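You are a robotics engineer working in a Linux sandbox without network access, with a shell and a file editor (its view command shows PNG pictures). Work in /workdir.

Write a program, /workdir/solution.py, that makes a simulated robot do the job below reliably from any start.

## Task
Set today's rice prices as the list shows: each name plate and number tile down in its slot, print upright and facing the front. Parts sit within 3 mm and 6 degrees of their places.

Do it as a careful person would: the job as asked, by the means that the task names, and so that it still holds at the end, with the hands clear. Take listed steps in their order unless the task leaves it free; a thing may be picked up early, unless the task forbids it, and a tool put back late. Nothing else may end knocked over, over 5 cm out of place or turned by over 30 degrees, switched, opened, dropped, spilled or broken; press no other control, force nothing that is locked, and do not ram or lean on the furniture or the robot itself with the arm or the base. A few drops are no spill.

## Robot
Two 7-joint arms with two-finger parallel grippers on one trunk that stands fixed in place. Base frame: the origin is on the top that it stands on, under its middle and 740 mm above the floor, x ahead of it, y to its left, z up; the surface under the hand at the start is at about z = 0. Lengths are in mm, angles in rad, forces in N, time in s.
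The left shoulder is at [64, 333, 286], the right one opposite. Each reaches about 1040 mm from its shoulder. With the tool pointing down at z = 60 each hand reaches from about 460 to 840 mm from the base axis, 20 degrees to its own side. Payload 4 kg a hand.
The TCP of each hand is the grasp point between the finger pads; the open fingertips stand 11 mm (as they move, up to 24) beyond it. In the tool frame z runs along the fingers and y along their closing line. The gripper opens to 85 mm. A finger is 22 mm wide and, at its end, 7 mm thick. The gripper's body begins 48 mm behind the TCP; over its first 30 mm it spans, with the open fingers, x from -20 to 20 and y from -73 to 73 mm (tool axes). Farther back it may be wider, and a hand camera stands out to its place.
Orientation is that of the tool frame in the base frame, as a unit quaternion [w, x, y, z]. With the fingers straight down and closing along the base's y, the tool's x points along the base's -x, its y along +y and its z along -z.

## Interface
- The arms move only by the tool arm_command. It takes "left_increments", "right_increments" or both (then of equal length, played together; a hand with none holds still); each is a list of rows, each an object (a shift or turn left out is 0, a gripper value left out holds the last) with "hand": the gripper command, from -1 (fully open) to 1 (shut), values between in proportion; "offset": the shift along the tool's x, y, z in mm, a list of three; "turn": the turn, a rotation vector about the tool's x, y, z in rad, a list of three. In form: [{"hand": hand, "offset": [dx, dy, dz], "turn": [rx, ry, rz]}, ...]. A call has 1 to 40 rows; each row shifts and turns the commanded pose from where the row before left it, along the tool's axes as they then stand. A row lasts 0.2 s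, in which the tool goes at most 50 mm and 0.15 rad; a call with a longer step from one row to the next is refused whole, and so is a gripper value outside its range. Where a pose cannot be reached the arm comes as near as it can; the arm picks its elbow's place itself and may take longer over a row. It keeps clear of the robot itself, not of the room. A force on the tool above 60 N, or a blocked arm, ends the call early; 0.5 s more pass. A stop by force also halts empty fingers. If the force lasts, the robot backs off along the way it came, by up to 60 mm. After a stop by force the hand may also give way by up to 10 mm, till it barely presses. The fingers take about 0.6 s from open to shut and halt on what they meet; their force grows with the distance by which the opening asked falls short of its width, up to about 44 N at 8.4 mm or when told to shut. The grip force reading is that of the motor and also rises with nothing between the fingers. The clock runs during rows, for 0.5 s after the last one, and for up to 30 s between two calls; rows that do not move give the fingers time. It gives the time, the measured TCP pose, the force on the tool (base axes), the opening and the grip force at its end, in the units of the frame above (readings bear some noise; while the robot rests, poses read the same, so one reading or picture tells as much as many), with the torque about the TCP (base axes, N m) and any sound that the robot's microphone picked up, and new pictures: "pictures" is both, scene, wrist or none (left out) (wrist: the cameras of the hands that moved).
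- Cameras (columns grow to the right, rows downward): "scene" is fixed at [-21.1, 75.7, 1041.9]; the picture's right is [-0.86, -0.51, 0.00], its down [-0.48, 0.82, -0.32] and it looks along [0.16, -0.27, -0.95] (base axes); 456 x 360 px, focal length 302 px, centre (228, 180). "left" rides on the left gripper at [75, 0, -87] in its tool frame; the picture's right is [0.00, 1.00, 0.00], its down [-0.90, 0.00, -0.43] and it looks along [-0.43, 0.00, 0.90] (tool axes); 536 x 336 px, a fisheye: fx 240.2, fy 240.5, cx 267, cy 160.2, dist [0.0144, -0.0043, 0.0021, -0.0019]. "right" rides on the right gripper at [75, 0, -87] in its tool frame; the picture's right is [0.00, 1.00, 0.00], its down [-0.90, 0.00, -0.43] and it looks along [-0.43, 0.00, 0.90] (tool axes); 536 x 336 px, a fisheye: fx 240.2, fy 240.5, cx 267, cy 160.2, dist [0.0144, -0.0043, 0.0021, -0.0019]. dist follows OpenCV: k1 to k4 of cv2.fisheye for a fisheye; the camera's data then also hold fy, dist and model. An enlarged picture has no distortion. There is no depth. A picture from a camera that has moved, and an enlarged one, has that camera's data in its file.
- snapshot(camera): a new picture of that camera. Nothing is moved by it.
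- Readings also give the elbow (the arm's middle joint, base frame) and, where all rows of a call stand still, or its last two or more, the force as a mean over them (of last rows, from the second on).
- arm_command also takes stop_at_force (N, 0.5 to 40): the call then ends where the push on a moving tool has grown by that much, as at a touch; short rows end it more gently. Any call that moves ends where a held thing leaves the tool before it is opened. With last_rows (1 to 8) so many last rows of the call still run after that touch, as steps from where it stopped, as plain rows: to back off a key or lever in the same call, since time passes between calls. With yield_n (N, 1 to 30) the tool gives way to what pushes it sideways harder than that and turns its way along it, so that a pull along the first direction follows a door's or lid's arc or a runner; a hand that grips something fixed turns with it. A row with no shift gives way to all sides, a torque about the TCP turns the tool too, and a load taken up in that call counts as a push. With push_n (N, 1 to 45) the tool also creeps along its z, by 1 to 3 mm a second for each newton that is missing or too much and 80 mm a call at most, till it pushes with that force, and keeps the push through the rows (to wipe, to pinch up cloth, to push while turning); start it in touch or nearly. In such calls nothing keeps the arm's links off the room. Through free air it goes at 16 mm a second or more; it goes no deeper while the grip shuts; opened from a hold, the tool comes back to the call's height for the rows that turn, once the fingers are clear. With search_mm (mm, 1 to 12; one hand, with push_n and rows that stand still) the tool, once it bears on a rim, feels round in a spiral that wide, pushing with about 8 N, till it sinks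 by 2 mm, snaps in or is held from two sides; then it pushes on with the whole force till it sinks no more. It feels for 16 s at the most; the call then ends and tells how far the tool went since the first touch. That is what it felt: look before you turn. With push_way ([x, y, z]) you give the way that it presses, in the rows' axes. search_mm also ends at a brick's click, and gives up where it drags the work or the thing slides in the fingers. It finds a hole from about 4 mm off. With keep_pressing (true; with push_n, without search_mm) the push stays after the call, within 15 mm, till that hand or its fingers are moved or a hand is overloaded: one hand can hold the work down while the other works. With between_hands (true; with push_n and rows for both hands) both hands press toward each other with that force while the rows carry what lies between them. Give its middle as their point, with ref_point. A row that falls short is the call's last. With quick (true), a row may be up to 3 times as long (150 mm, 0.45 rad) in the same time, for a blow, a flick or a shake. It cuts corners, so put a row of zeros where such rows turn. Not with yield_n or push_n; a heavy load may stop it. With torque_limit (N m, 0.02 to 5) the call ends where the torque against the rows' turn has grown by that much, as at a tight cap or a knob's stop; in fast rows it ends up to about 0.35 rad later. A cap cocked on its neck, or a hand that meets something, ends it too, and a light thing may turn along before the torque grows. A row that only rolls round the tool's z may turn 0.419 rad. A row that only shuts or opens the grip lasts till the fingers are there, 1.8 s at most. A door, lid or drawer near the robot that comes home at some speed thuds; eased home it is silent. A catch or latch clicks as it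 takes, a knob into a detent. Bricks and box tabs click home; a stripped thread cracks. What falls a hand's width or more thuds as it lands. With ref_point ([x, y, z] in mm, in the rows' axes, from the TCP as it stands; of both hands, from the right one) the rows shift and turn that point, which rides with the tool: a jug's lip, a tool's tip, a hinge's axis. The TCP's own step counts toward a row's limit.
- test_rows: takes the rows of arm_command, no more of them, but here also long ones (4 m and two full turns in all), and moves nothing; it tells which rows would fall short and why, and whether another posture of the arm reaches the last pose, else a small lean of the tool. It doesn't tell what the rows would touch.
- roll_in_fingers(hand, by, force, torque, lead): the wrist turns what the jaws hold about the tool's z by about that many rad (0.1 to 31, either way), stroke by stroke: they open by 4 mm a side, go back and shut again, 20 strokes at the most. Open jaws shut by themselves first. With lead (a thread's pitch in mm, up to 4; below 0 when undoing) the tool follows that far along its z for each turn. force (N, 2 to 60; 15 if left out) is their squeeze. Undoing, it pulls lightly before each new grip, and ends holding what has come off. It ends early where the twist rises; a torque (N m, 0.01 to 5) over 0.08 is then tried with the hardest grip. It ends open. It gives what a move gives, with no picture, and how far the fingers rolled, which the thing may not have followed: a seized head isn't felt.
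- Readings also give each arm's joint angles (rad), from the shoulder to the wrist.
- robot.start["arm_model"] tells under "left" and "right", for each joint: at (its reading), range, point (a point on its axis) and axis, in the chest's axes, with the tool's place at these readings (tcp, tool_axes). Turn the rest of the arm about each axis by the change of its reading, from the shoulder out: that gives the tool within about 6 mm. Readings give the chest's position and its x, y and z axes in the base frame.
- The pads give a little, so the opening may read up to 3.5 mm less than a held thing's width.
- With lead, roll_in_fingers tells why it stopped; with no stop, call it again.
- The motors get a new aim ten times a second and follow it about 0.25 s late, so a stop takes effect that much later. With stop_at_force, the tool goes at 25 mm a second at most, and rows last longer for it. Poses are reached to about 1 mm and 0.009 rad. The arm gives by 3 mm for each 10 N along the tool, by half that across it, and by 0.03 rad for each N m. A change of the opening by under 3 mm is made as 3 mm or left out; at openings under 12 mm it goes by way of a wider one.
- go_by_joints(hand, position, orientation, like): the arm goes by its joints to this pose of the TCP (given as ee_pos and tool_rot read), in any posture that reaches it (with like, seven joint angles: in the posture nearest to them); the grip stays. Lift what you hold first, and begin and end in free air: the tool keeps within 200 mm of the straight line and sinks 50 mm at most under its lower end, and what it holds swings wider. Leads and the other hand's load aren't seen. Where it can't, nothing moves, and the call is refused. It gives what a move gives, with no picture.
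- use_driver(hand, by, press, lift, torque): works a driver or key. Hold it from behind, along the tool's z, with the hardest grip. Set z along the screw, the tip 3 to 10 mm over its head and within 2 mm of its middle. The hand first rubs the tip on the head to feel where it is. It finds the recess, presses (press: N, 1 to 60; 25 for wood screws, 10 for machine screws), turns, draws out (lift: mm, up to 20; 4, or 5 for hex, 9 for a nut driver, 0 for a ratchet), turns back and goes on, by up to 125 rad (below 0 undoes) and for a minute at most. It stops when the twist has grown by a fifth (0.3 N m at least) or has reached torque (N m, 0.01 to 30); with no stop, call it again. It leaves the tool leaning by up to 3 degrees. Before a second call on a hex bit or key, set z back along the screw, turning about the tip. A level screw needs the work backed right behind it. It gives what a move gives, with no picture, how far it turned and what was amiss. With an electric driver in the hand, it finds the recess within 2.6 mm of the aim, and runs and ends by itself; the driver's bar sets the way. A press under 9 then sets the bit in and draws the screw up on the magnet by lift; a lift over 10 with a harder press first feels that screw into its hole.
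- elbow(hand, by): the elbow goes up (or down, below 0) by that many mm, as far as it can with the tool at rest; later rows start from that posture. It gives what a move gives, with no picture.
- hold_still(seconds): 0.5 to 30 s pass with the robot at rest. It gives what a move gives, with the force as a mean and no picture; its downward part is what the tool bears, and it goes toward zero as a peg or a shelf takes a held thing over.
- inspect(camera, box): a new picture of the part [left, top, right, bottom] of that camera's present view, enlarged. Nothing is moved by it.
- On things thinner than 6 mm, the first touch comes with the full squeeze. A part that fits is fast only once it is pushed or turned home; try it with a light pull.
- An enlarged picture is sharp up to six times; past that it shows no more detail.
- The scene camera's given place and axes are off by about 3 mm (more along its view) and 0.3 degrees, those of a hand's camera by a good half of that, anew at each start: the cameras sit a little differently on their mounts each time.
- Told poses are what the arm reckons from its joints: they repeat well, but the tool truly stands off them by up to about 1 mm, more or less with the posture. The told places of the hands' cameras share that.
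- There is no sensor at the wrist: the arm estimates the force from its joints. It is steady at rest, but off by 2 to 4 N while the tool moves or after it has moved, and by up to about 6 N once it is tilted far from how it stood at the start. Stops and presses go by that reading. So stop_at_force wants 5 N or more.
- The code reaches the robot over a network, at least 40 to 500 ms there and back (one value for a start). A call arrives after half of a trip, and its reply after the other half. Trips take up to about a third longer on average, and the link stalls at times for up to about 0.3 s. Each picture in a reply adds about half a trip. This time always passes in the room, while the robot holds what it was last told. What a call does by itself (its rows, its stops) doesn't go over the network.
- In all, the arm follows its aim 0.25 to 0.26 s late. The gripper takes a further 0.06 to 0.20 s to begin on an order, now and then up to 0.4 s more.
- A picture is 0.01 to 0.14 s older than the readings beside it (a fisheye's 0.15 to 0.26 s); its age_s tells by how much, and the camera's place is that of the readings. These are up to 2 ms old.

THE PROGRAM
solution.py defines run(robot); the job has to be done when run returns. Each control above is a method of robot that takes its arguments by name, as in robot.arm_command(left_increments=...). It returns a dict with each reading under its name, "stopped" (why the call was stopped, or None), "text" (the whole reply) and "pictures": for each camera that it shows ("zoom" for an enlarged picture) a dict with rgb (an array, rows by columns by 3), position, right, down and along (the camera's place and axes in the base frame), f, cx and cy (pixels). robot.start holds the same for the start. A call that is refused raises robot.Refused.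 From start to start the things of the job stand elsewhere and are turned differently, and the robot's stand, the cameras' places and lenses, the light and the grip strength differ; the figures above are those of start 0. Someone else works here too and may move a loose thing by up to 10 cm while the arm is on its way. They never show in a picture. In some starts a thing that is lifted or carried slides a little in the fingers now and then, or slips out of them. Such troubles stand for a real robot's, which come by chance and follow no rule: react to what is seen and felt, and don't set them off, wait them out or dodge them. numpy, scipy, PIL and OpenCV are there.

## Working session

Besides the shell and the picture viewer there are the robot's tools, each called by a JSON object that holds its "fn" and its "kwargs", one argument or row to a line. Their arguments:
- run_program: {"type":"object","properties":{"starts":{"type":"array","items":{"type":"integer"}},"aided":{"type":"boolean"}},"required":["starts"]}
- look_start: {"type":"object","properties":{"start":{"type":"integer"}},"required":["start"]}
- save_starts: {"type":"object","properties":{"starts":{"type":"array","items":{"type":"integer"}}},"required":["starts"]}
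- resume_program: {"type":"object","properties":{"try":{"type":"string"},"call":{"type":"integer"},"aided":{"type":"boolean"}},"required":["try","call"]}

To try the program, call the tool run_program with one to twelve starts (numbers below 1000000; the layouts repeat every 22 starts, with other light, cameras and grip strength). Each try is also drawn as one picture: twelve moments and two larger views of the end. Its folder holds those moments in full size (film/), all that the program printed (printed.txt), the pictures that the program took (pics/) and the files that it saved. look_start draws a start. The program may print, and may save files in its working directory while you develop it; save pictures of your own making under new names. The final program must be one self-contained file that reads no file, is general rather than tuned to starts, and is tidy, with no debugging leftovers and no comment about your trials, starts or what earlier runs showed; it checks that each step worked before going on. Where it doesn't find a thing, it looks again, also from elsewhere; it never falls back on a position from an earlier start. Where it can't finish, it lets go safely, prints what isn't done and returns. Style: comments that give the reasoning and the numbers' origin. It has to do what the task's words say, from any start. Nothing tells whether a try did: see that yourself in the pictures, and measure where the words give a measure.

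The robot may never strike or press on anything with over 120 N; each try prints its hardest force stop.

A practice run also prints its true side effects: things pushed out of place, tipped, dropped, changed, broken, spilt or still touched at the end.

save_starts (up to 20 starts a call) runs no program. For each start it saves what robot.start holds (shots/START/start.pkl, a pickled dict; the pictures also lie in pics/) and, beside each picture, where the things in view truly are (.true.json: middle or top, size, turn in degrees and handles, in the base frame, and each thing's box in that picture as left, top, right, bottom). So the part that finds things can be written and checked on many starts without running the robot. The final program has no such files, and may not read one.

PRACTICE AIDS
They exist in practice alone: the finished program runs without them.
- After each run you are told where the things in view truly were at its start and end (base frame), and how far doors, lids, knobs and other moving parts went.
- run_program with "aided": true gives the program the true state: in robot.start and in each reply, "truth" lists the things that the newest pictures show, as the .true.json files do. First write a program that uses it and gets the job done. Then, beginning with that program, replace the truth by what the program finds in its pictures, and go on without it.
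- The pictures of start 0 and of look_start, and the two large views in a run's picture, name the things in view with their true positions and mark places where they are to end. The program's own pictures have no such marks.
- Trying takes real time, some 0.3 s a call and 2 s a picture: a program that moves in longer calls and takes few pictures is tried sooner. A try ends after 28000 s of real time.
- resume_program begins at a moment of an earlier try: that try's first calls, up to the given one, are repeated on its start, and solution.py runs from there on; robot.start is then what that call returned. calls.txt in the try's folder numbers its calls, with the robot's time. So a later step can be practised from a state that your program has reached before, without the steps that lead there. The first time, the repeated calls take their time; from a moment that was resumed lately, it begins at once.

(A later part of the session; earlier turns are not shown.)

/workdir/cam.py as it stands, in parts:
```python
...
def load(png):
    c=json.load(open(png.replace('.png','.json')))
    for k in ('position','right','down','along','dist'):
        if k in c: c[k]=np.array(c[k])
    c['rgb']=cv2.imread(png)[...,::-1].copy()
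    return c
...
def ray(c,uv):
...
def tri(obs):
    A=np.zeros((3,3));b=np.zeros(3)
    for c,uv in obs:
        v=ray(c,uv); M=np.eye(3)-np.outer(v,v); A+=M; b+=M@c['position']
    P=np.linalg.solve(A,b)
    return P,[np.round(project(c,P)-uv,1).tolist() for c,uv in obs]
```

View /workdir/view/a.png

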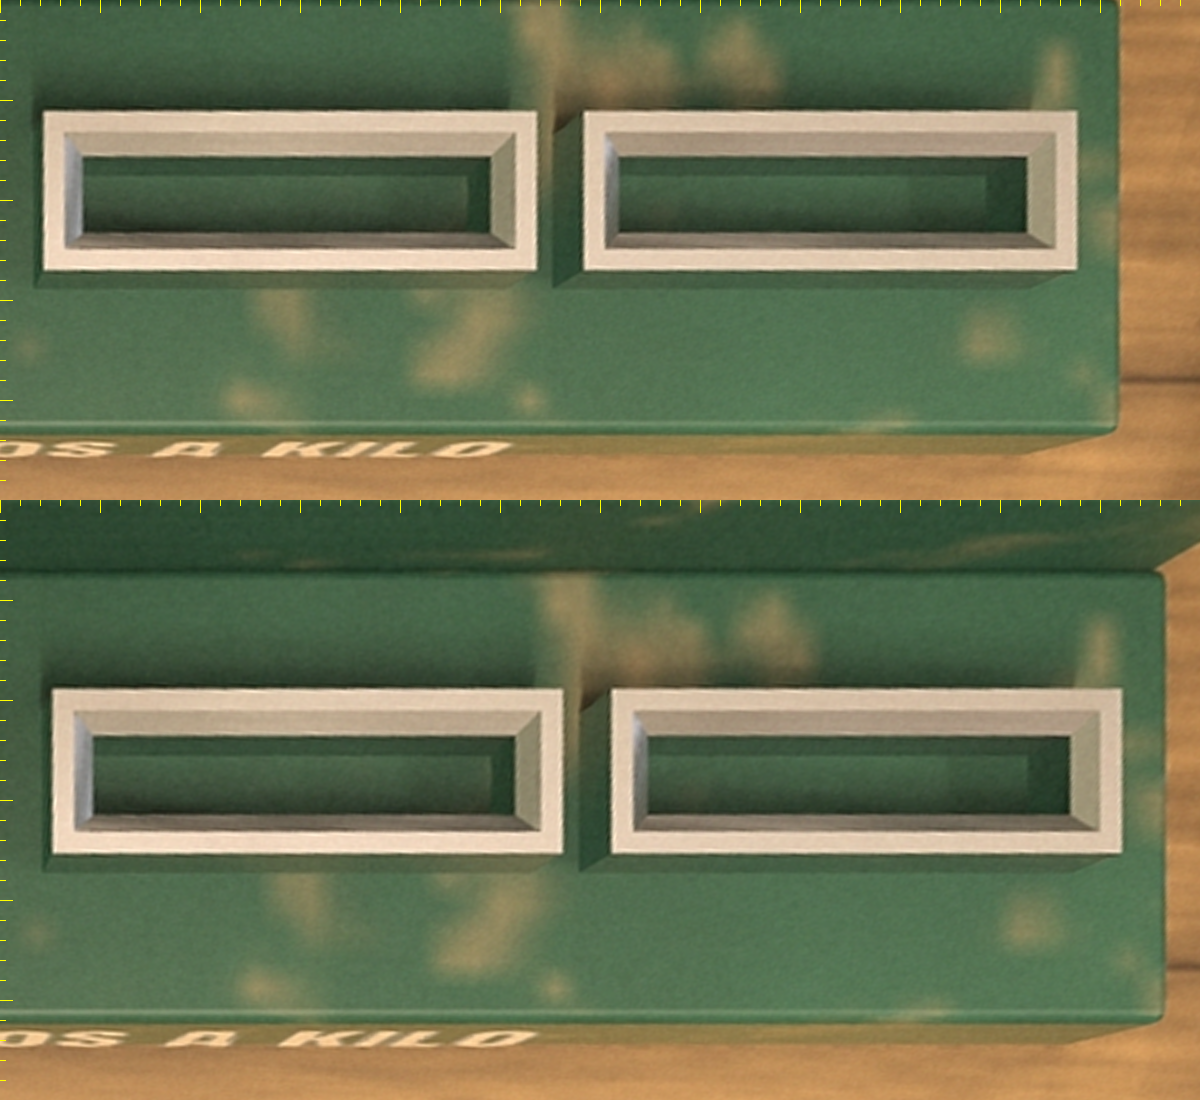

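```bash
cd /workdir; cat > t4.py <<'E'
from cam import *
from scipy.spatial.transform import Rotation as Rot
S=lambda s,x,y:(load(f'shots/{s}/pics/000_scene.png'),(x/1.4,y/1.4))
print('pole bottom',tri([S(0,330,355),S(1,317,400),S(4,347,381),S(9,365,441),S(10,307,386),S(13,317,400),S(2,328,470)]))
print('bracket tip',tri([S(0,302,340),S(1,294,370),S(9,330,400),S(10,272,362),S(13,348,385),S(2,368,425)]))
print('head light',tri([S(0,581,260),S(1,427,346),S(4,624,348),S(7,603,428),S(8,630,388),S(17,590,340)]))
for s,x,y in ((10,397,0),(2,75,0),(13,117,205),(3,638,190),(0,490,385)):
    c,uv=S(s,x,y); v=ray(c,uv); t=-c['position'][1]/v[1]; print('pole',s,np.round(c['position']+t*v))
for s,x,y in ((1,352,370),(1,465,335),(1,488,392),(1,385,445),(0,475,365),(0,530,260),(0,630,240)):
    c,uv=S(s,x,y); v=ray(c,uv); t=(830-c['position'][2])/v[2]; print('head',s,np.round(c['position']+t*v))
# list corners in its own frame
def L(s,x,y,ctr,yaw):
    c,uv=S(s,x,y); R=Rot.from_rotvec([0,0,np.radians(yaw)]).as_matrix(); c=dict(c)
    c['position']=R.T@(c['position']-[*ctr,0])
    for k in ('right','down','along'): c[k]=R.T@c[k]
    return c,uv
print('TL',tri([L(2,404,52,(522,166),-93),L(6,86,127,(573,-379),-99),L(13,388,51,(539,150),-90),L(10,173,117,(541,-350),-81)]))
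print('BL',tri([L(2,343,197,(522,166),-93),L(6,186,222,(573,-379),-99),L(13,338,183,(539,150),-90),L(10,229,255,(541,-350),-81),L(9,245,245,(540,-270),-83)]))
print('BR',tri([L(2,543,311,(522,166),-93),L(6,299,99,(573,-379),-99),L(13,500,281,(539,150),-90),L(9,397,132,(540,-270),-83)]))
print('TR',tri([L(2,625,140,(522,166),-93),L(13,571,140,(539,150),-90),L(0,180,12,(589,-213),-84),L(8,180,25,(584,-137),-84)]))
E
python3 t4.py
```

```text
pole bottom (array([ -3.45348419,   1.36316767, 119.27821744]), [[-0.1, 1.6], [1.2, 1.3], [-0.2, -2.1], [-2.0, 4.3], [-5.0, -4.5], [1.6, 10.3], [0.1, -5.9]])
bracket tip (array([ 70.61571022,  -0.418777  , 113.61113502]), [[-1.1, -0.8], [0.6, 1.3], [-0.2, 4.6], [-0.2, -2.4], [1.6, -0.7], [0.7, 1.2]])
head light (array([-99.02430764, -35.97685675, 851.31268817]), [[1.3, 4.4], [-1.0, -0.1], [6.9, -0.2], [18.9, 1.2], [-5.7, -2.3], [-15.8, -1.6]])
pole 10 [-161.    0.  713.]
pole 2 [-163.    0.  705.]
pole 13 [-156.    0.  729.]
pole 3 [-147.    0.  701.]
pole 0 [-137.    0.  683.]
head 1 [-73.  21. 830.]
head 1 [-113.  -75.  830.]
head 1 [-161.  -55.  830.]
head 1 [-137.   41.  830.]
head 0 [-80.  26. 830.]
head 0 [-83. -38. 830.]
head 0 [-124.  -75.  830.]
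TL (array([-203.76124864,   47.24564753,  349.55971105]), [[2.7, -2.0], [2.0, 2.6], [0.1, -2.1], [0.7, 1.8]])
BL (array([-207.68958064,  -93.6375622 ,   81.21231944]), [[2.0, 1.9], [1.8, 1.9], [-0.6, -3.3], [1.1, 1.2], [-1.2, -1.9]])
BR (array([220.01565935, -86.89571465,  81.33266699]), [[-4.9, 4.2], [-1.3, -2.3], [0.3, -1.4], [0.5, -0.9]])
TR (array([208.11480922,  19.44908662, 361.18476219]), [[-3.0, -1.8], [2.8, 0.4], [-6.7, 0.4], [7.6, 0.6]])
```

```bash
cd /workdir; cat > t5.py <<'E'
import pickle, numpy as np
from scipy.spatial.transform import Rotation as Rot
np.set_printoptions(suppress=True,precision=3,linewidth=150)
for s in (0,12):
  st=pickle.load(open(f'shots/{s}/start.pkl','rb'))
  for h in ('left','right'):
    m=st['arm_model'][h]; R=np.eye(3); t=np.zeros(3); A=[];P=[]
    for a,p,q in zip(np.array(m['axis']),np.array(m['point']),m['at']):
        A.append(R@a); P.append(R@p+t)
        Ri=Rot.from_rotvec(-q*a/np.linalg.norm(a)).as_matrix(); t=t+R@(p-Ri@p); R=R@Ri
    print(h); print(np.c_[A,P]); print(R@m['tcp']+t, (R@np.array(m['tool_axes']).T).round(2).tolist())
E
python3 t5.py
```

```text
left
[[   0.       0.      -1.      60.     330.    -128.3  ]
 [  -0.       1.       0.      60.01   335.42     0.   ]
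 [  -0.      -0.       1.      59.973  341.709  210.423]
 [   0.       1.      -0.      59.987  335.377  420.756]
 [   0.       0.       1.      59.992  328.974  629.17 ]
 [  -0.       1.      -0.      59.933  328.782  735.125]
 [   0.       0.       1.      59.938  328.628  902.625]]
[  59.925  328.582 1044.625] [[-1.0, -0.0, 0.0], [0.0, -1.0, 0.0], [0.0, 0.0, 1.0]]
right
[[   0.       0.       1.      60.    -330.    -128.3  ]
 [  -0.       1.       0.      60.022 -335.371    0.   ]
 [   0.       0.      -1.      59.977 -341.734  210.448]
 [  -0.       1.       0.      59.98  -335.407  420.745]
 [   0.       0.      -1.      59.98  -329.046  629.189]
 [  -0.       1.       0.      59.951 -328.811  735.105]
 [  -0.       0.      -1.      60.027 -328.678  902.505]]
[  60.115 -328.637 1044.606] [[-1.0, 0.0, 0.0], [-0.0, -1.0, -0.0], [0.0, -0.0, 1.0]]
left
[[   0.       0.      -1.      60.     330.    -128.3  ]
 [   0.       1.       0.      60.001  335.36    -0.   ]
 [   0.      -0.       1.      60.     341.784  210.455]
 [   0.       1.      -0.      59.996  335.406  420.812]
 [   0.       0.       1.      60.073  329.033  629.213]
 [  -0.       1.       0.      59.994  328.862  735.109]
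 [   0.       0.       1.      59.961  328.692  902.61 ]]
[  59.932  328.738 1044.61 ] [[-1.0, -0.0, 0.0], [0.0, -1.0, 0.0], [0.0, 0.0, 1.0]]
right
[[   0.       0.       1.      60.    -330.    -128.3  ]
 [   0.       1.       0.      59.998 -335.315    0.   ]
 [  -0.      -0.      -1.      59.985 -341.79   210.394]
 [   0.       1.       0.      59.991 -335.368  420.793]
 [  -0.      -0.      -1.      59.995 -329.03   629.215]
 [   0.       1.      -0.      60.012 -328.845  735.104]
 [  -0.      -0.      -1.      59.975 -328.653  902.603]]
[  59.994 -328.604 1044.604] [[-1.0, -0.0, 0.0], [-0.0, -1.0, 0.0], [0.0, 0.0, 1.0]]
```

```bash
mkdir -p /workdir/src; cd /workdir; cat > src/a_geom.py <<'E'
"""Set the rice prices: read the list, then move each plate and tile from its holder to its slot.

Lengths are in mm and angles in rad. A pose is a 4x4 matrix in the base frame. Board, holders,
list and pieces all have x to the right as seen from their front, y to their back and z up.
"""
import itertools

import cv2
import numpy as np
from scipy.ndimage import gaussian_filter1d
from scipy.optimize import least_squares, linear_sum_assignment
from scipy.spatial.transform import Rotation

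HANDS = ("left", "right")
UP = np.array([0.0, 0.0, 1.0])

# ---------------------------------------------------------------------------- sizes of the things
# All were measured in enlarged pictures of the hand cameras.
THICK, HEIGHT = 7.0, 56.0            # of every plate and tile
WIDTH = {"plate": 100.0, "tile": 40.0}
SOCKET = 10.0                        # every slot is a socket this deep, on the board and the holders
RIM_END, RIM_SIDE = 4.65, 4.45       # a socket's outside stands this far off its piece
STEP_RUN, STEP_RISE, BOARD_WIDTH = 46.0, 24.0, 248.0
COLUMNS = (("plate", -56.5), ("tile", 36.5), ("tile", 90.5))
HOLDER_TOP = 20.0
HOLDERS = {"plate": {"size": (242.0, 110.0), "x": (-60.0, 60.0), "y": (-28.0, 28.0)},
           "tile": {"size": (210.0, 144.0), "x": (-70.0, 0.0, 70.0), "y": (-50.0, 0.0, 50.0)}}
CLUTTER_TOP = 95.0                   # the cartons, 90 high, are the tallest things that are not modelled


class Trouble(Exception):
    """A step did not work; the text says what was seen or felt."""


# ---------------------------------------------------------------------------- poses and boxes
def pose(at=(0, 0, 0), turn=(0, 0, 0)):
    """The pose with this place and this rotation vector."""
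    result = np.eye(4)
    result[:3, :3] = Rotation.from_rotvec(np.array(turn, float)).as_matrix()
    result[:3, 3] = at
    return result


def pose_of_axes(at, x, y, z):
    result = np.eye(4)
    result[:3] = np.column_stack([x, y, z, at])
    return result


def flat_pose(x, y, yaw):
    return pose((x, y, 0), (0, 0, yaw))


def yaw_of(frame):
    return np.arctan2(frame[1, 0], frame[0, 0])


def raised(frame, by):
    return pose((0, 0, by)) @ frame


def inverse(frame):
    return np.linalg.inv(frame)


def apply(frame, points):
    return np.asarray(points, float) @ frame[:3, :3].T + frame[:3, 3]


def turn_of(frame):
    return Rotation.from_matrix(frame[:3, :3]).as_rotvec()


def gap(one, other):
    """The distance and the angle between two poses."""
    step = inverse(one) @ other
    return np.linalg.norm(step[:3, 3]), np.linalg.norm(turn_of(step))


def unit(vectors):
    return vectors / np.maximum(np.linalg.norm(vectors, axis=-1, keepdims=True), 1e-9)


def grid(*axes):
    return np.array(list(itertools.product(*axes)), float)


def block(foot, size):
    """A box, as (pose of its middle, half sizes), that stands on the pose foot."""
    return foot @ pose((0, 0, size[2] / 2)), np.array(size, float) / 2


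def piece_box(foot, kind):
    return block(foot, (WIDTH[kind], THICK, HEIGHT))


def socket_box(foot, kind):
    return block(foot, (WIDTH[kind] + 2 * RIM_END, THICK + 2 * RIM_SIDE, SOCKET))


def placed(frame, boxes):
    return [(frame @ middle, half) for middle, half in boxes]


def box_distance(points, box):
    """How far each point lies outside the box."""
    beyond = np.abs(apply(inverse(box[0]), points)) - box[1]
    return np.linalg.norm(np.maximum(beyond, 0), axis=-1) + np.minimum(beyond.max(-1), 0)


# The slots, from the low step up and from left to right, as (kind, pose of the piece's foot).
SLOTS = [(kind, pose((x, (step - 1.5) * STEP_RUN, (step + 1) * STEP_RISE)))
         for step in range(4) for kind, x in COLUMNS]
STEP_BOXES = [block(pose((0, (step - 1.5) * STEP_RUN, 0)), (BOARD_WIDTH, STEP_RUN, (step + 1) * STEP_RISE))
              for step in range(4)]
RIM_BOXES = [socket_box(foot, kind) for kind, foot in SLOTS]
SEATS = {kind: [pose((x, y, HOLDER_TOP)) for y in holder["y"] for x in holder["x"]]
         for kind, holder in HOLDERS.items()}


E
cat > src/b_arm.py <<'E'
# ---------------------------------------------------------------------------- the arms
def turn_about(axis, angles):
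    """One rotation matrix for each angle (Rodrigues' formula)."""
    cross = np.cross(np.eye(3), axis)
    angles = angles[:, None, None]
    return np.eye(3) + np.sin(angles) * cross + (1 - np.cos(angles)) * (cross @ cross)


# Balls (x, y, z, radius) in the tool frame that cover wrist, both cameras, palm and knuckles.
HAND_BALLS = np.array([(0, 0, -255, 48), (0, 0, -205, 46), (0, 0, -160, 46), (0, 0, -112, 45),
                       (52, 26, -165, 32), (52, -26, -165, 32), (84, 0, -103, 28), (50, 0, -112, 22),
                       (0, 46, -70, 24), (0, -46, -70, 24), (0, 0, -70, 26)], float)
FINGER_BALLS = np.array([(0, 24, -32, 24), (0, -24, -32, 24), (0, 0, 4, 26)], float)
# The trunk's mast leans back from the base's origin and carries a head.
MAST_BALLS = np.array([(0, 0, 30, 50), (40, 0, 105, 40), (-40, 0, 105, 45), (-120, -15, 820, 115)]
                      + [(-160 * t, 0, 120 + 590 * t, 30) for t in np.linspace(0, 1, 15)], float)


class Arm:
    """Kinematics from robot.start["arm_model"]. With all joints at zero the arm stands straight
    up, and its axes are z, y, z, y, z, y, z: a shoulder, an elbow and a wrist."""

    def __init__(self, name, start):
        model = start["arm_model"][name]
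        self.name = name
        self.low, self.high = np.array(model["range"]).T
        chain = pose_of_axes(start["chest position"], *start["chest axes"])
        axes, points = [], []
        for axis, point, reading in zip(unit(np.array(model["axis"])), np.array(model["point"]), model["at"]):
            axes.append(chain[:3, :3] @ axis)
            points.append(apply(chain, point))
            chain = chain @ pose(point, -reading * axis) @ pose(-point)
        self.axes, self.points = np.array(axes), np.array(points)
        self.tool = chain @ pose_of_axes(model["tcp"], *model["tool_axes"])
        self.signs = np.sign(self.axes.sum(1))
        self.shoulder, elbow, wrist = self.points[[1, 3, 5]]
        self.upper, self.fore = elbow[2] - self.shoulder[2], wrist[2] - elbow[2]
        self.hand_length = self.tool[2, 3] - wrist[2]
        # The links are about 46 thick, and their housings bulge at the joints.
        self.column = np.array([(*self.points[0, :2], z, r) for z, r in
                                ((30, 50), (80, 50), (130, 50), (180, 54), (230, 60), (self.shoulder[2], 66))])
        self.links = [(2, self.shoulder + UP * self.upper * t, r) for t, r in
                      ((0.2, 60), (0.36, 52), (0.52, 50), (0.68, 52), (0.84, 60), (1, 66))]
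        self.links += [(4, elbow + UP * self.fore * t, r) for t, r in
                       ((0.22, 60), (0.42, 50), (0.62, 48), (0.82, 52), (1, 58))]

    def chain(self, joints):
        """For each posture the motion of each link from the zero posture, and the tool's pose."""
        moved = np.tile(np.eye(4), (len(joints), 1, 1))
        motions = [moved]
        for axis, point, angles in zip(self.axes, self.points, joints.T):
            step = np.tile(np.eye(4), (len(joints), 1, 1))
            step[:, :3, :3] = turn_about(axis, angles)
            step[:, :3, 3] = point - step[:, :3, :3] @ point
            moved = moved @ step
            motions.append(moved)
        return motions, moved @ self.tool

    def tool_at(self, joints):
        return self.chain(np.array([joints], float))[1][0]

    def balls(self, joints, tool_balls):
        """The middles (postures, balls, 3) and the radii of the balls that cover the moving links."""
        motions, tools = self.chain(joints)
        links = [motions[link][:, :3, :3] @ point + motions[link][:, :3, 3] for link, point, _ in self.links]
        hand = tool_balls[:, :3] @ tools[:, :3, :3].transpose(0, 2, 1) + tools[:, None, :3, 3]
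        radii = np.r_[[radius for _, _, radius in self.links], tool_balls[:, 3]]
        return np.concatenate([np.stack(links, 1), hand], 1), radii

    def follow(self, joints, target, rounds=8):
        """Bring each posture to the target by the least joint motion; tells which got there."""
        joints = joints.copy()
        for _ in range(rounds):
            motions, tools = self.chain(joints)
            axes = np.stack([m[:, :3, :3] @ a for m, a in zip(motions, self.axes)], 1)
            points = np.stack([m[:, :3, :3] @ p + m[:, :3, 3] for m, p in zip(motions, self.points)], 1)
            # A lever of 300 makes shifts and turns weigh alike.
            jacobian = np.concatenate([np.cross(axes, tools[:, None, :3, 3] - points) / 300, axes], 2)
            turn = Rotation.from_matrix(target[:3, :3] @ tools[:, :3, :3].transpose(0, 2, 1)).as_rotvec()
            error = np.c_[(target[:3, 3] - tools[:, :3, 3]) / 300, turn]
            normal = jacobian.transpose(0, 2, 1) @ jacobian + 1e-4 * np.eye(6)
            joints += np.clip((jacobian @ np.linalg.solve(normal, error[..., None]))[..., 0], -0.3, 0.3)
        return joints, np.linalg.norm(error, axis=1) < 2e-3

    def postures(self, target):
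        """Postures that reach the target with the elbow up or to a side and the wrist either way.
        The closed form leaves out the few mm by which the axes miss each other; follow mends that."""
        reach = target[:3, 3] - self.hand_length * target[:3, 2] - self.shoulder
        bend = (reach @ reach - self.upper ** 2 - self.fore ** 2) / (2 * self.upper * self.fore)
        if not np.cos(self.high[3]) < bend < 1:
            return np.zeros((0, 7))
        q4 = np.arccos(bend)
        q3 = np.linspace(-1.65, 1.65, 23)
        q3 = q3[np.abs(self.fore * np.sin(q4) * np.sin(q3)) < np.hypot(*reach[:2])]
        ahead, aside = self.fore * np.sin(q4) * np.array([np.cos(q3), np.sin(q3)])
        out = np.sqrt(reach[0] ** 2 + reach[1] ** 2 - aside ** 2)
        q2 = np.arctan2(out, reach[2]) - np.arctan2(ahead, self.upper + self.fore * bend)
        q1 = np.arctan2(reach[1], reach[0]) - np.arctan2(aside, out)
        joints = np.column_stack([q1, q2, q3, q4 + 0 * q3, 0 * q3, 0 * q3, 0 * q3])
        rest = self.chain(joints * self.signs)[0][4][:, :3, :3].transpose(0, 2, 1) \
            @ target[:3, :3] @ self.tool[:3, :3].T
        joints[:, 4] = np.arctan2(rest[:, 1, 2], rest[:, 0, 2])
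        joints[:, 5] = np.arccos(np.clip(rest[:, 2, 2], -1, 1))
        joints[:, 6] = np.arctan2(rest[:, 2, 1], -rest[:, 2, 0])
        flipped = joints * (1, 1, 1, 1, 1, -1, 1) + (0, 0, 0, 0, np.pi, 0, np.pi)
        joints, there = self.follow(np.r_[joints, flipped] * self.signs, target)
        joints = (joints[there] + np.pi) % (2 * np.pi) - np.pi
        return joints[self.margin(joints) > 0.03]

    def margin(self, joints):
        return np.minimum(joints - self.low, self.high - joints).min(-1)

    def strain(self, joints):
        """A cost that grows near a joint's end, a straight elbow or wrist, and with a low elbow."""
        near_end = np.maximum(0.35 - np.minimum(joints - self.low, self.high - joints), 0) / 0.35
        straight = np.maximum(0.6 - joints[:, 3], 0) / 0.6 + 0.5 * np.maximum(0.3 - np.abs(joints[:, 5]), 0) / 0.3
        return 4 * (near_end ** 2).sum(1) + 4 * straight ** 2 + 0.5 * joints[:, 2] ** 2


class Room:
    """What one arm has to keep clear of: boxes, the table's clutter, the mast and the other arm."""

    def __init__(self, arm, boxes, other_balls, wall):
        self.arm, self.boxes, self.wall = arm, boxes, wall
        self.fixed = np.r_[MAST_BALLS, other_balls]

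    def clearance(self, joints, load=None):
        """The least free distance for each posture. With load (balls, maybe none) the fingers count
        too, as they must on the way; at a slot they come close by design."""
        tool_balls = HAND_BALLS if load is None else np.r_[HAND_BALLS, FINGER_BALLS, load]
        middles, radii = self.arm.balls(joints, tool_balls)
        links = len(self.arm.links)

        def between(some, others, other_radii):
            apart = np.linalg.norm(middles[:, some, None] - others[..., None, :, :], axis=-1)
            return (apart - other_radii - radii[some, None]).min((1, 2))

        # Only the hand, which works between the pieces, may go below the clutter's top.
        floor = np.full(len(radii), CLUTTER_TOP)
        if load is None:
            floor[links + 2:] = 0
        free = [(middles[..., 2] - radii - floor).min(1), (self.wall - middles[..., 0] - radii).min(1),
                between(slice(None), self.fixed[:, :3], self.fixed[:, 3]),
                between(slice(links - 2, None), self.arm.column[:, :3], self.arm.column[:, 3]),
                between(slice(links, None), middles[:, :5], radii[:5])]
        free += [(box_distance(middles, box) - radii).min(1) for box in self.boxes]
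        return np.min(free, axis=0)

    def open_way(self, one, other, load, least):
        joints = np.linspace(one, other, int(np.abs(other - one).max() / 0.04) + 2)
        return self.clearance(joints, load).min() >= least

    def way(self, begin, end, load):
        """Postures from begin to end between which the joints can go straight (RRT-connect)."""
        least = min(20.0, self.clearance(np.array([begin, end]), load).min() - 3)
        if self.open_way(begin, end, load, least):
            return [begin, end]
        chance = np.random.default_rng(0)
        low = np.maximum(np.minimum(begin, end) - 0.8, self.arm.low + 0.08)
        high = np.minimum(np.maximum(begin, end) + 0.8, self.arm.high - 0.08)
        trees = [[[begin]], [[end]]]     # each node is kept as the whole way from its root

        def nearest(tree, joints):
            return min(tree, key=lambda way: np.abs(way[-1] - joints).sum())

        for attempt in range(1500):
            grown, other = trees[attempt % 2], trees[1 - attempt % 2]
            aim = chance.uniform(low, high)
            way = nearest(grown, aim)
            node = way[-1] + (aim - way[-1]) * min(1, 0.6 / np.abs(aim - way[-1]).max())
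            if not self.open_way(way[-1], node, load, least):
                continue
            grown.append(way + [node])
            rest = nearest(other, node)
            if self.open_way(node, rest[-1], load, least):
                whole = (grown[-1] + rest[::-1])[::1 if attempt % 2 == 0 else -1]
                short = [0]
                while short[-1] < len(whole) - 1:
                    short.append(next((k for k in range(len(whole) - 1, short[-1] + 1, -1)
                                       if self.open_way(whole[short[-1]], whole[k], load, least)), short[-1] + 1))
                return [whole[k] for k in short]
        raise Trouble(f"the {self.arm.name} arm finds no free way")


E
cat > src/c_pic.py <<'E'
# ---------------------------------------------------------------------------- pictures
class Picture:
    """A picture with its camera. mount corrects the told camera pose, in the camera's own axes."""

    def __init__(self, data, mount=np.eye(4), tool=None, opening=85.0):
        self.data, self.tool, self.opening = data, tool, opening
        self.rgb = np.asarray(data["rgb"], np.float32)
        self.told = pose_of_axes(data["position"], data["right"], data["down"], data["along"])
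        self.told[:3, :3] = Rotation.from_matrix(self.told[:3, :3]).as_matrix()
        self.camera = self.told @ mount
        self.focal = np.array([data["f"], data.get("fy", data["f"])])
        self.centre = np.array([data["cx"], data["cy"]])
        self.size = np.array(self.rgb.shape[1::-1])
        self.fisheye = data.get("model") == "fisheye"

    def bend(self, angle):
        return 1 + sum(k * angle ** (2 * i + 2) for i, k in enumerate(self.data["dist"]))

    def project(self, points, camera=None):
        seen = apply(inverse(self.camera if camera is None else camera), points)
        if self.fisheye:
            radius = np.maximum(np.linalg.norm(seen[..., :2], axis=-1, keepdims=True), 1e-9)
            angle = np.minimum(np.arctan2(radius, seen[..., 2:]), 1.5)
            return seen[..., :2] / radius * angle * self.bend(angle) * self.focal + self.centre
        return seen[..., :2] / np.maximum(seen[..., 2:], 1e-3) * self.focal + self.centre

    def rays(self, pixels):
        """Unit directions in the base frame."""
        flat = (np.asarray(pixels, float) - self.centre) / self.focal
        along = np.ones(flat.shape[:-1] + (1,))
        if self.fisheye:
            radius = np.maximum(np.linalg.norm(flat, axis=-1, keepdims=True), 1e-9)
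            angle = radius / self.bend(radius / self.bend(radius))
            flat, along = flat / radius * np.sin(angle), np.cos(angle)
        return unit(np.concatenate([flat, along], -1)) @ self.camera[:3, :3].T

    def shows(self, pixels):
        inside = ((pixels >= 1) & (pixels <= self.size - 2)).all(-1)
        if self.fisheye:    # the lens's image circle ends about 1.1 rad off its axis
            inside &= np.linalg.norm((pixels - self.centre) / self.focal, axis=-1) < 1.08
        return inside

    def read(self, pixels, layer=None):
        """The colours (or the values of a layer of the picture's size) at these pixels."""
        layer = self.rgb if layer is None else layer
        shape = pixels.shape[:-1]
        flat = np.clip(pixels, -10, 10000).astype(np.float32).reshape(-1, 2)
        rows = np.resize(flat, (len(flat) // 1000 + 1, 1000, 2))
        values = cv2.remap(layer, rows, None, cv2.INTER_LINEAR)
        return values.reshape(-1, *layer.shape[2:])[:len(flat)].reshape(shape + layer.shape[2:])

    def hand_boxes(self):
        """Boxes round the fingers and the palm of the hand that carries this camera."""
        if self.tool is None:
            return []
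        inner = self.opening / 2
        tip = 25 - 13 * (self.opening / 85) ** 3    # the fingers swing back as they open
        boxes = [block(pose((0, 0, -110)), (60, 150, 52))]
        for side in (-1, 1):
            boxes += [block(pose((0, side * (inner + 4), tip - 40)), (24, 9, 41)),
                      block(pose((0, side * (inner + 13), tip - 60)), (28, 22, 42)),
                      block(pose((0, side * (inner / 2 + 39), tip - 105)), (42, 78 - inner, 63))]
        return placed(self.tool, boxes)

    def sees(self, points, boxes=()):
        """Which points lie in the picture with no box and no finger between them and the camera."""
        free = self.shows(self.project(points))
        eye = self.camera[:3, 3]
        length = np.linalg.norm(points - eye, axis=-1)
        for middle, half in list(boxes) + self.hand_boxes():
            into = inverse(middle)
            origin = apply(into, eye)
            ray = apply(into, points) - origin
            ray[np.abs(ray) < 1e-9] = 1e-9
            # Boxes are taken 0.1 smaller, so that their own surface counts as seen.
            one, other = (0.1 - half - origin) / ray, (half - 0.1 - origin) / ray
            enter, leave = np.minimum(one, other).max(-1), np.maximum(one, other).min(-1)
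            free &= ~((enter < leave) & (leave > 0) & (enter * length < length - 0.1))
        return free


def tones(rgb):
    """Brightness, redness and yellowness as logarithms, so that shade and colour cast only shift
    them. The 12 keeps the grain of dark pixels out."""
    red, green, blue = np.moveaxis(np.log(np.asarray(rgb, np.float32) + 12), -1, 0)
    return np.stack([(red + green + blue) / 3, red - green, green - blue], -1)


def wood_tone(picture):
    """The tone of the table top, which fills most of every view; it serves as a grey card."""
    tone = tones(picture.rgb[::3, ::3]).reshape(-1, 3)
    wood = tone[(tone[:, 0] > 4.2) & (np.abs(tone[:, 1] - 0.27) < 0.2) & (np.abs(tone[:, 2] - 0.5) < 0.3)]
    return np.median(wood, axis=0) if len(wood) > 200 else np.array([4.95, 0.27, 0.5], np.float32)


E
cat > t6.py <<'E'
exec(open('src/a_geom.py').read()+open('src/b_arm.py').read()+open('src/c_pic.py').read())
import pickle, json
np.set_printoptions(suppress=True,precision=2,linewidth=170)
for s in range(20):
    st=pickle.load(open(f'shots/{s}/start.pkl','rb'))
    print(s,*[wood_tone(Picture(st['pictures'][c])) for c in ('scene','left','right')],end=' ')
    T=json.load(open(f'shots/{s}/pics/000_scene.true.json'))['things']
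    p=Picture(st['pictures']['scene']); w=wood_tone(p)
    e=[t for t in T if 'eight' in t['name']][0]; H=flat_pose(*e['centre'][:2],np.radians(e['yaw']))
    pts=apply(H,grid((-95,-35,35,95),(-64,-25,25,64),(20,)))
    print('holder',np.median(tones(p.read(p.project(pts)))-w,0))
E
python3 t6.py
```

```text
0 [4.91 0.21 0.39] [4.8  0.29 0.45] [4.93 0.27 0.44] holder [-0.43  0.05 -0.03]
1 [4.84 0.27 0.4 ] [4.72 0.17 0.35] [4.88 0.22 0.39] holder [-0.39  0.07  0.05]
2 [4.96 0.25 0.47] [4.77 0.23 0.44] [4.78 0.32 0.48] holder [-0.34  0.09  0.01]
3 [4.82 0.22 0.38] [4.77 0.19 0.37] [4.8  0.25 0.42] holder [-0.51  0.08  0.08]
4 [4.86 0.25 0.39] [4.73 0.22 0.37] [4.93 0.26 0.41] holder [-0.37  0.07  0.02]
5 [4.94 0.22 0.37] [5.   0.25 0.4 ] [4.97 0.24 0.43] holder [-0.28  0.05 -0.03]
6 [4.89 0.23 0.35] [4.78 0.23 0.37] [4.81 0.2  0.35] holder [-0.42  0.07  0.05]
7 [4.82 0.25 0.42] [4.75 0.22 0.43] [4.81 0.25 0.44] holder [-0.5   0.05 -0.  ]
8 [4.78 0.26 0.42] [4.68 0.27 0.44] [4.89 0.26 0.46] holder [-0.29  0.06 -0.02]
9 [4.84 0.25 0.42] [4.72 0.28 0.43] [4.8  0.29 0.45] holder [-0.28 -0.13 -0.22]
10 [4.88 0.25 0.42] [4.77 0.25 0.41] [4.9  0.25 0.41] holder [-0.75 -0.18 -0.22]
11 [4.84 0.22 0.41] [4.96 0.23 0.45] [5.   0.23 0.45] holder [-0.07  0.08 -0.02]
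12 [4.92 0.24 0.46] [4.6  0.39 0.51] [4.76 0.25 0.47] holder [-0.37  0.09  0.03]
13 [4.81 0.22 0.38] [4.7  0.24 0.37] [4.74 0.22 0.38] holder [-0.31  0.08  0.04]
14 [5.08 0.29 0.43] [4.93 0.25 0.42] [4.88 0.29 0.49] holder [-0.49  0.06  0.02]
15 [4.84 0.25 0.41] [4.72 0.22 0.4 ] [4.99 0.25 0.42] holder [-0.33  0.06  0.01]
16 [4.9  0.23 0.43] [4.94 0.26 0.45] [4.92 0.28 0.48] holder [-0.51 -0.16 -0.13]
17 [4.99 0.26 0.41] [4.87 0.23 0.42] [4.97 0.26 0.45] holder [-0.57  0.06  0.06]
18 [4.78 0.24 0.39] [4.91 0.22 0.41] [4.85 0.24 0.41] holder [-0.24  0.05 -0.02]
19 [4.97 0.18 0.35] [4.89 0.19 0.36] [4.91 0.21 0.38] holder [-0.23  0.07  0.04]
```

```bash
cd /workdir; cat > t7.py <<'E'
exec(open('src/a_geom.py').read()+open('src/b_arm.py').read()+open('src/c_pic.py').read())
import pickle, json, cam
np.set_printoptions(suppress=True,precision=2,linewidth=170)
M=pose((-1.5,-1.35,1.68),(0,0,.0017))
a=Picture(cam.load('runs/004_start0/pics/004_zoom.png'),M)
Lp=flat_pose(589,-213,np.radians(-84))
# paper corners in the zoom picture, rectangle constraint with known width
px=np.array([[474,149],[132,177],[459,385],[182,381]])
def res(v):
    F=Lp@pose((0,v[0],v[1]),(-v[2],0,0))
    return np.r_[(a.project(apply(F,[[-210,0,0],[210,0,0]]))-px[:2]).ravel(),(a.project(apply(F,[[210,0,v[3]]]))-px[3]).ravel(),(v[1]+v[3]*np.cos(v[2])-345)]
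r=least_squares(res,[-92,81,.45,300]); print(r.x,np.degrees(r.x[2]),r.fun)
ims=[]
F=pose((0,r.x[0],r.x[1]),(-r.x[2],0,0))
def rect(p,F):
    U,V=np.meshgrid(np.arange(-230,230,.6),np.arange(320,-20,-.6))
    im=p.read(p.project(apply(F,np.stack([U,0*U,V],-1)))).astype('u1')
    for u in range(-220,221,10): cv2.line(im,(int((u+230)/.6),0),(int((u+230)/.6),14 if u%50==0 else 6),(255,0,0),1)
    for v in range(0,311,10): cv2.line(im,(0,int((320-v)/.6)),(14 if v%50==0 else 6,int((320-v)/.6)),(255,0,0),1)
    return im
st=pickle.load(open('shots/6/start.pkl','rb'))
cv2.imwrite('view/a.png',np.hstack([rect(a,Lp@F),rect(Picture(st['pictures']['scene']),flat_pose(573,-379,np.radians(-99))@F)])[...,::-1])
E
python3 t7.py
```

```text
[-96.07  86.01   0.54 302.1 ] 31.181070571846025 [-0.25  0.77 -0.25 -0.86  0.05  0.83 -0.54]
```

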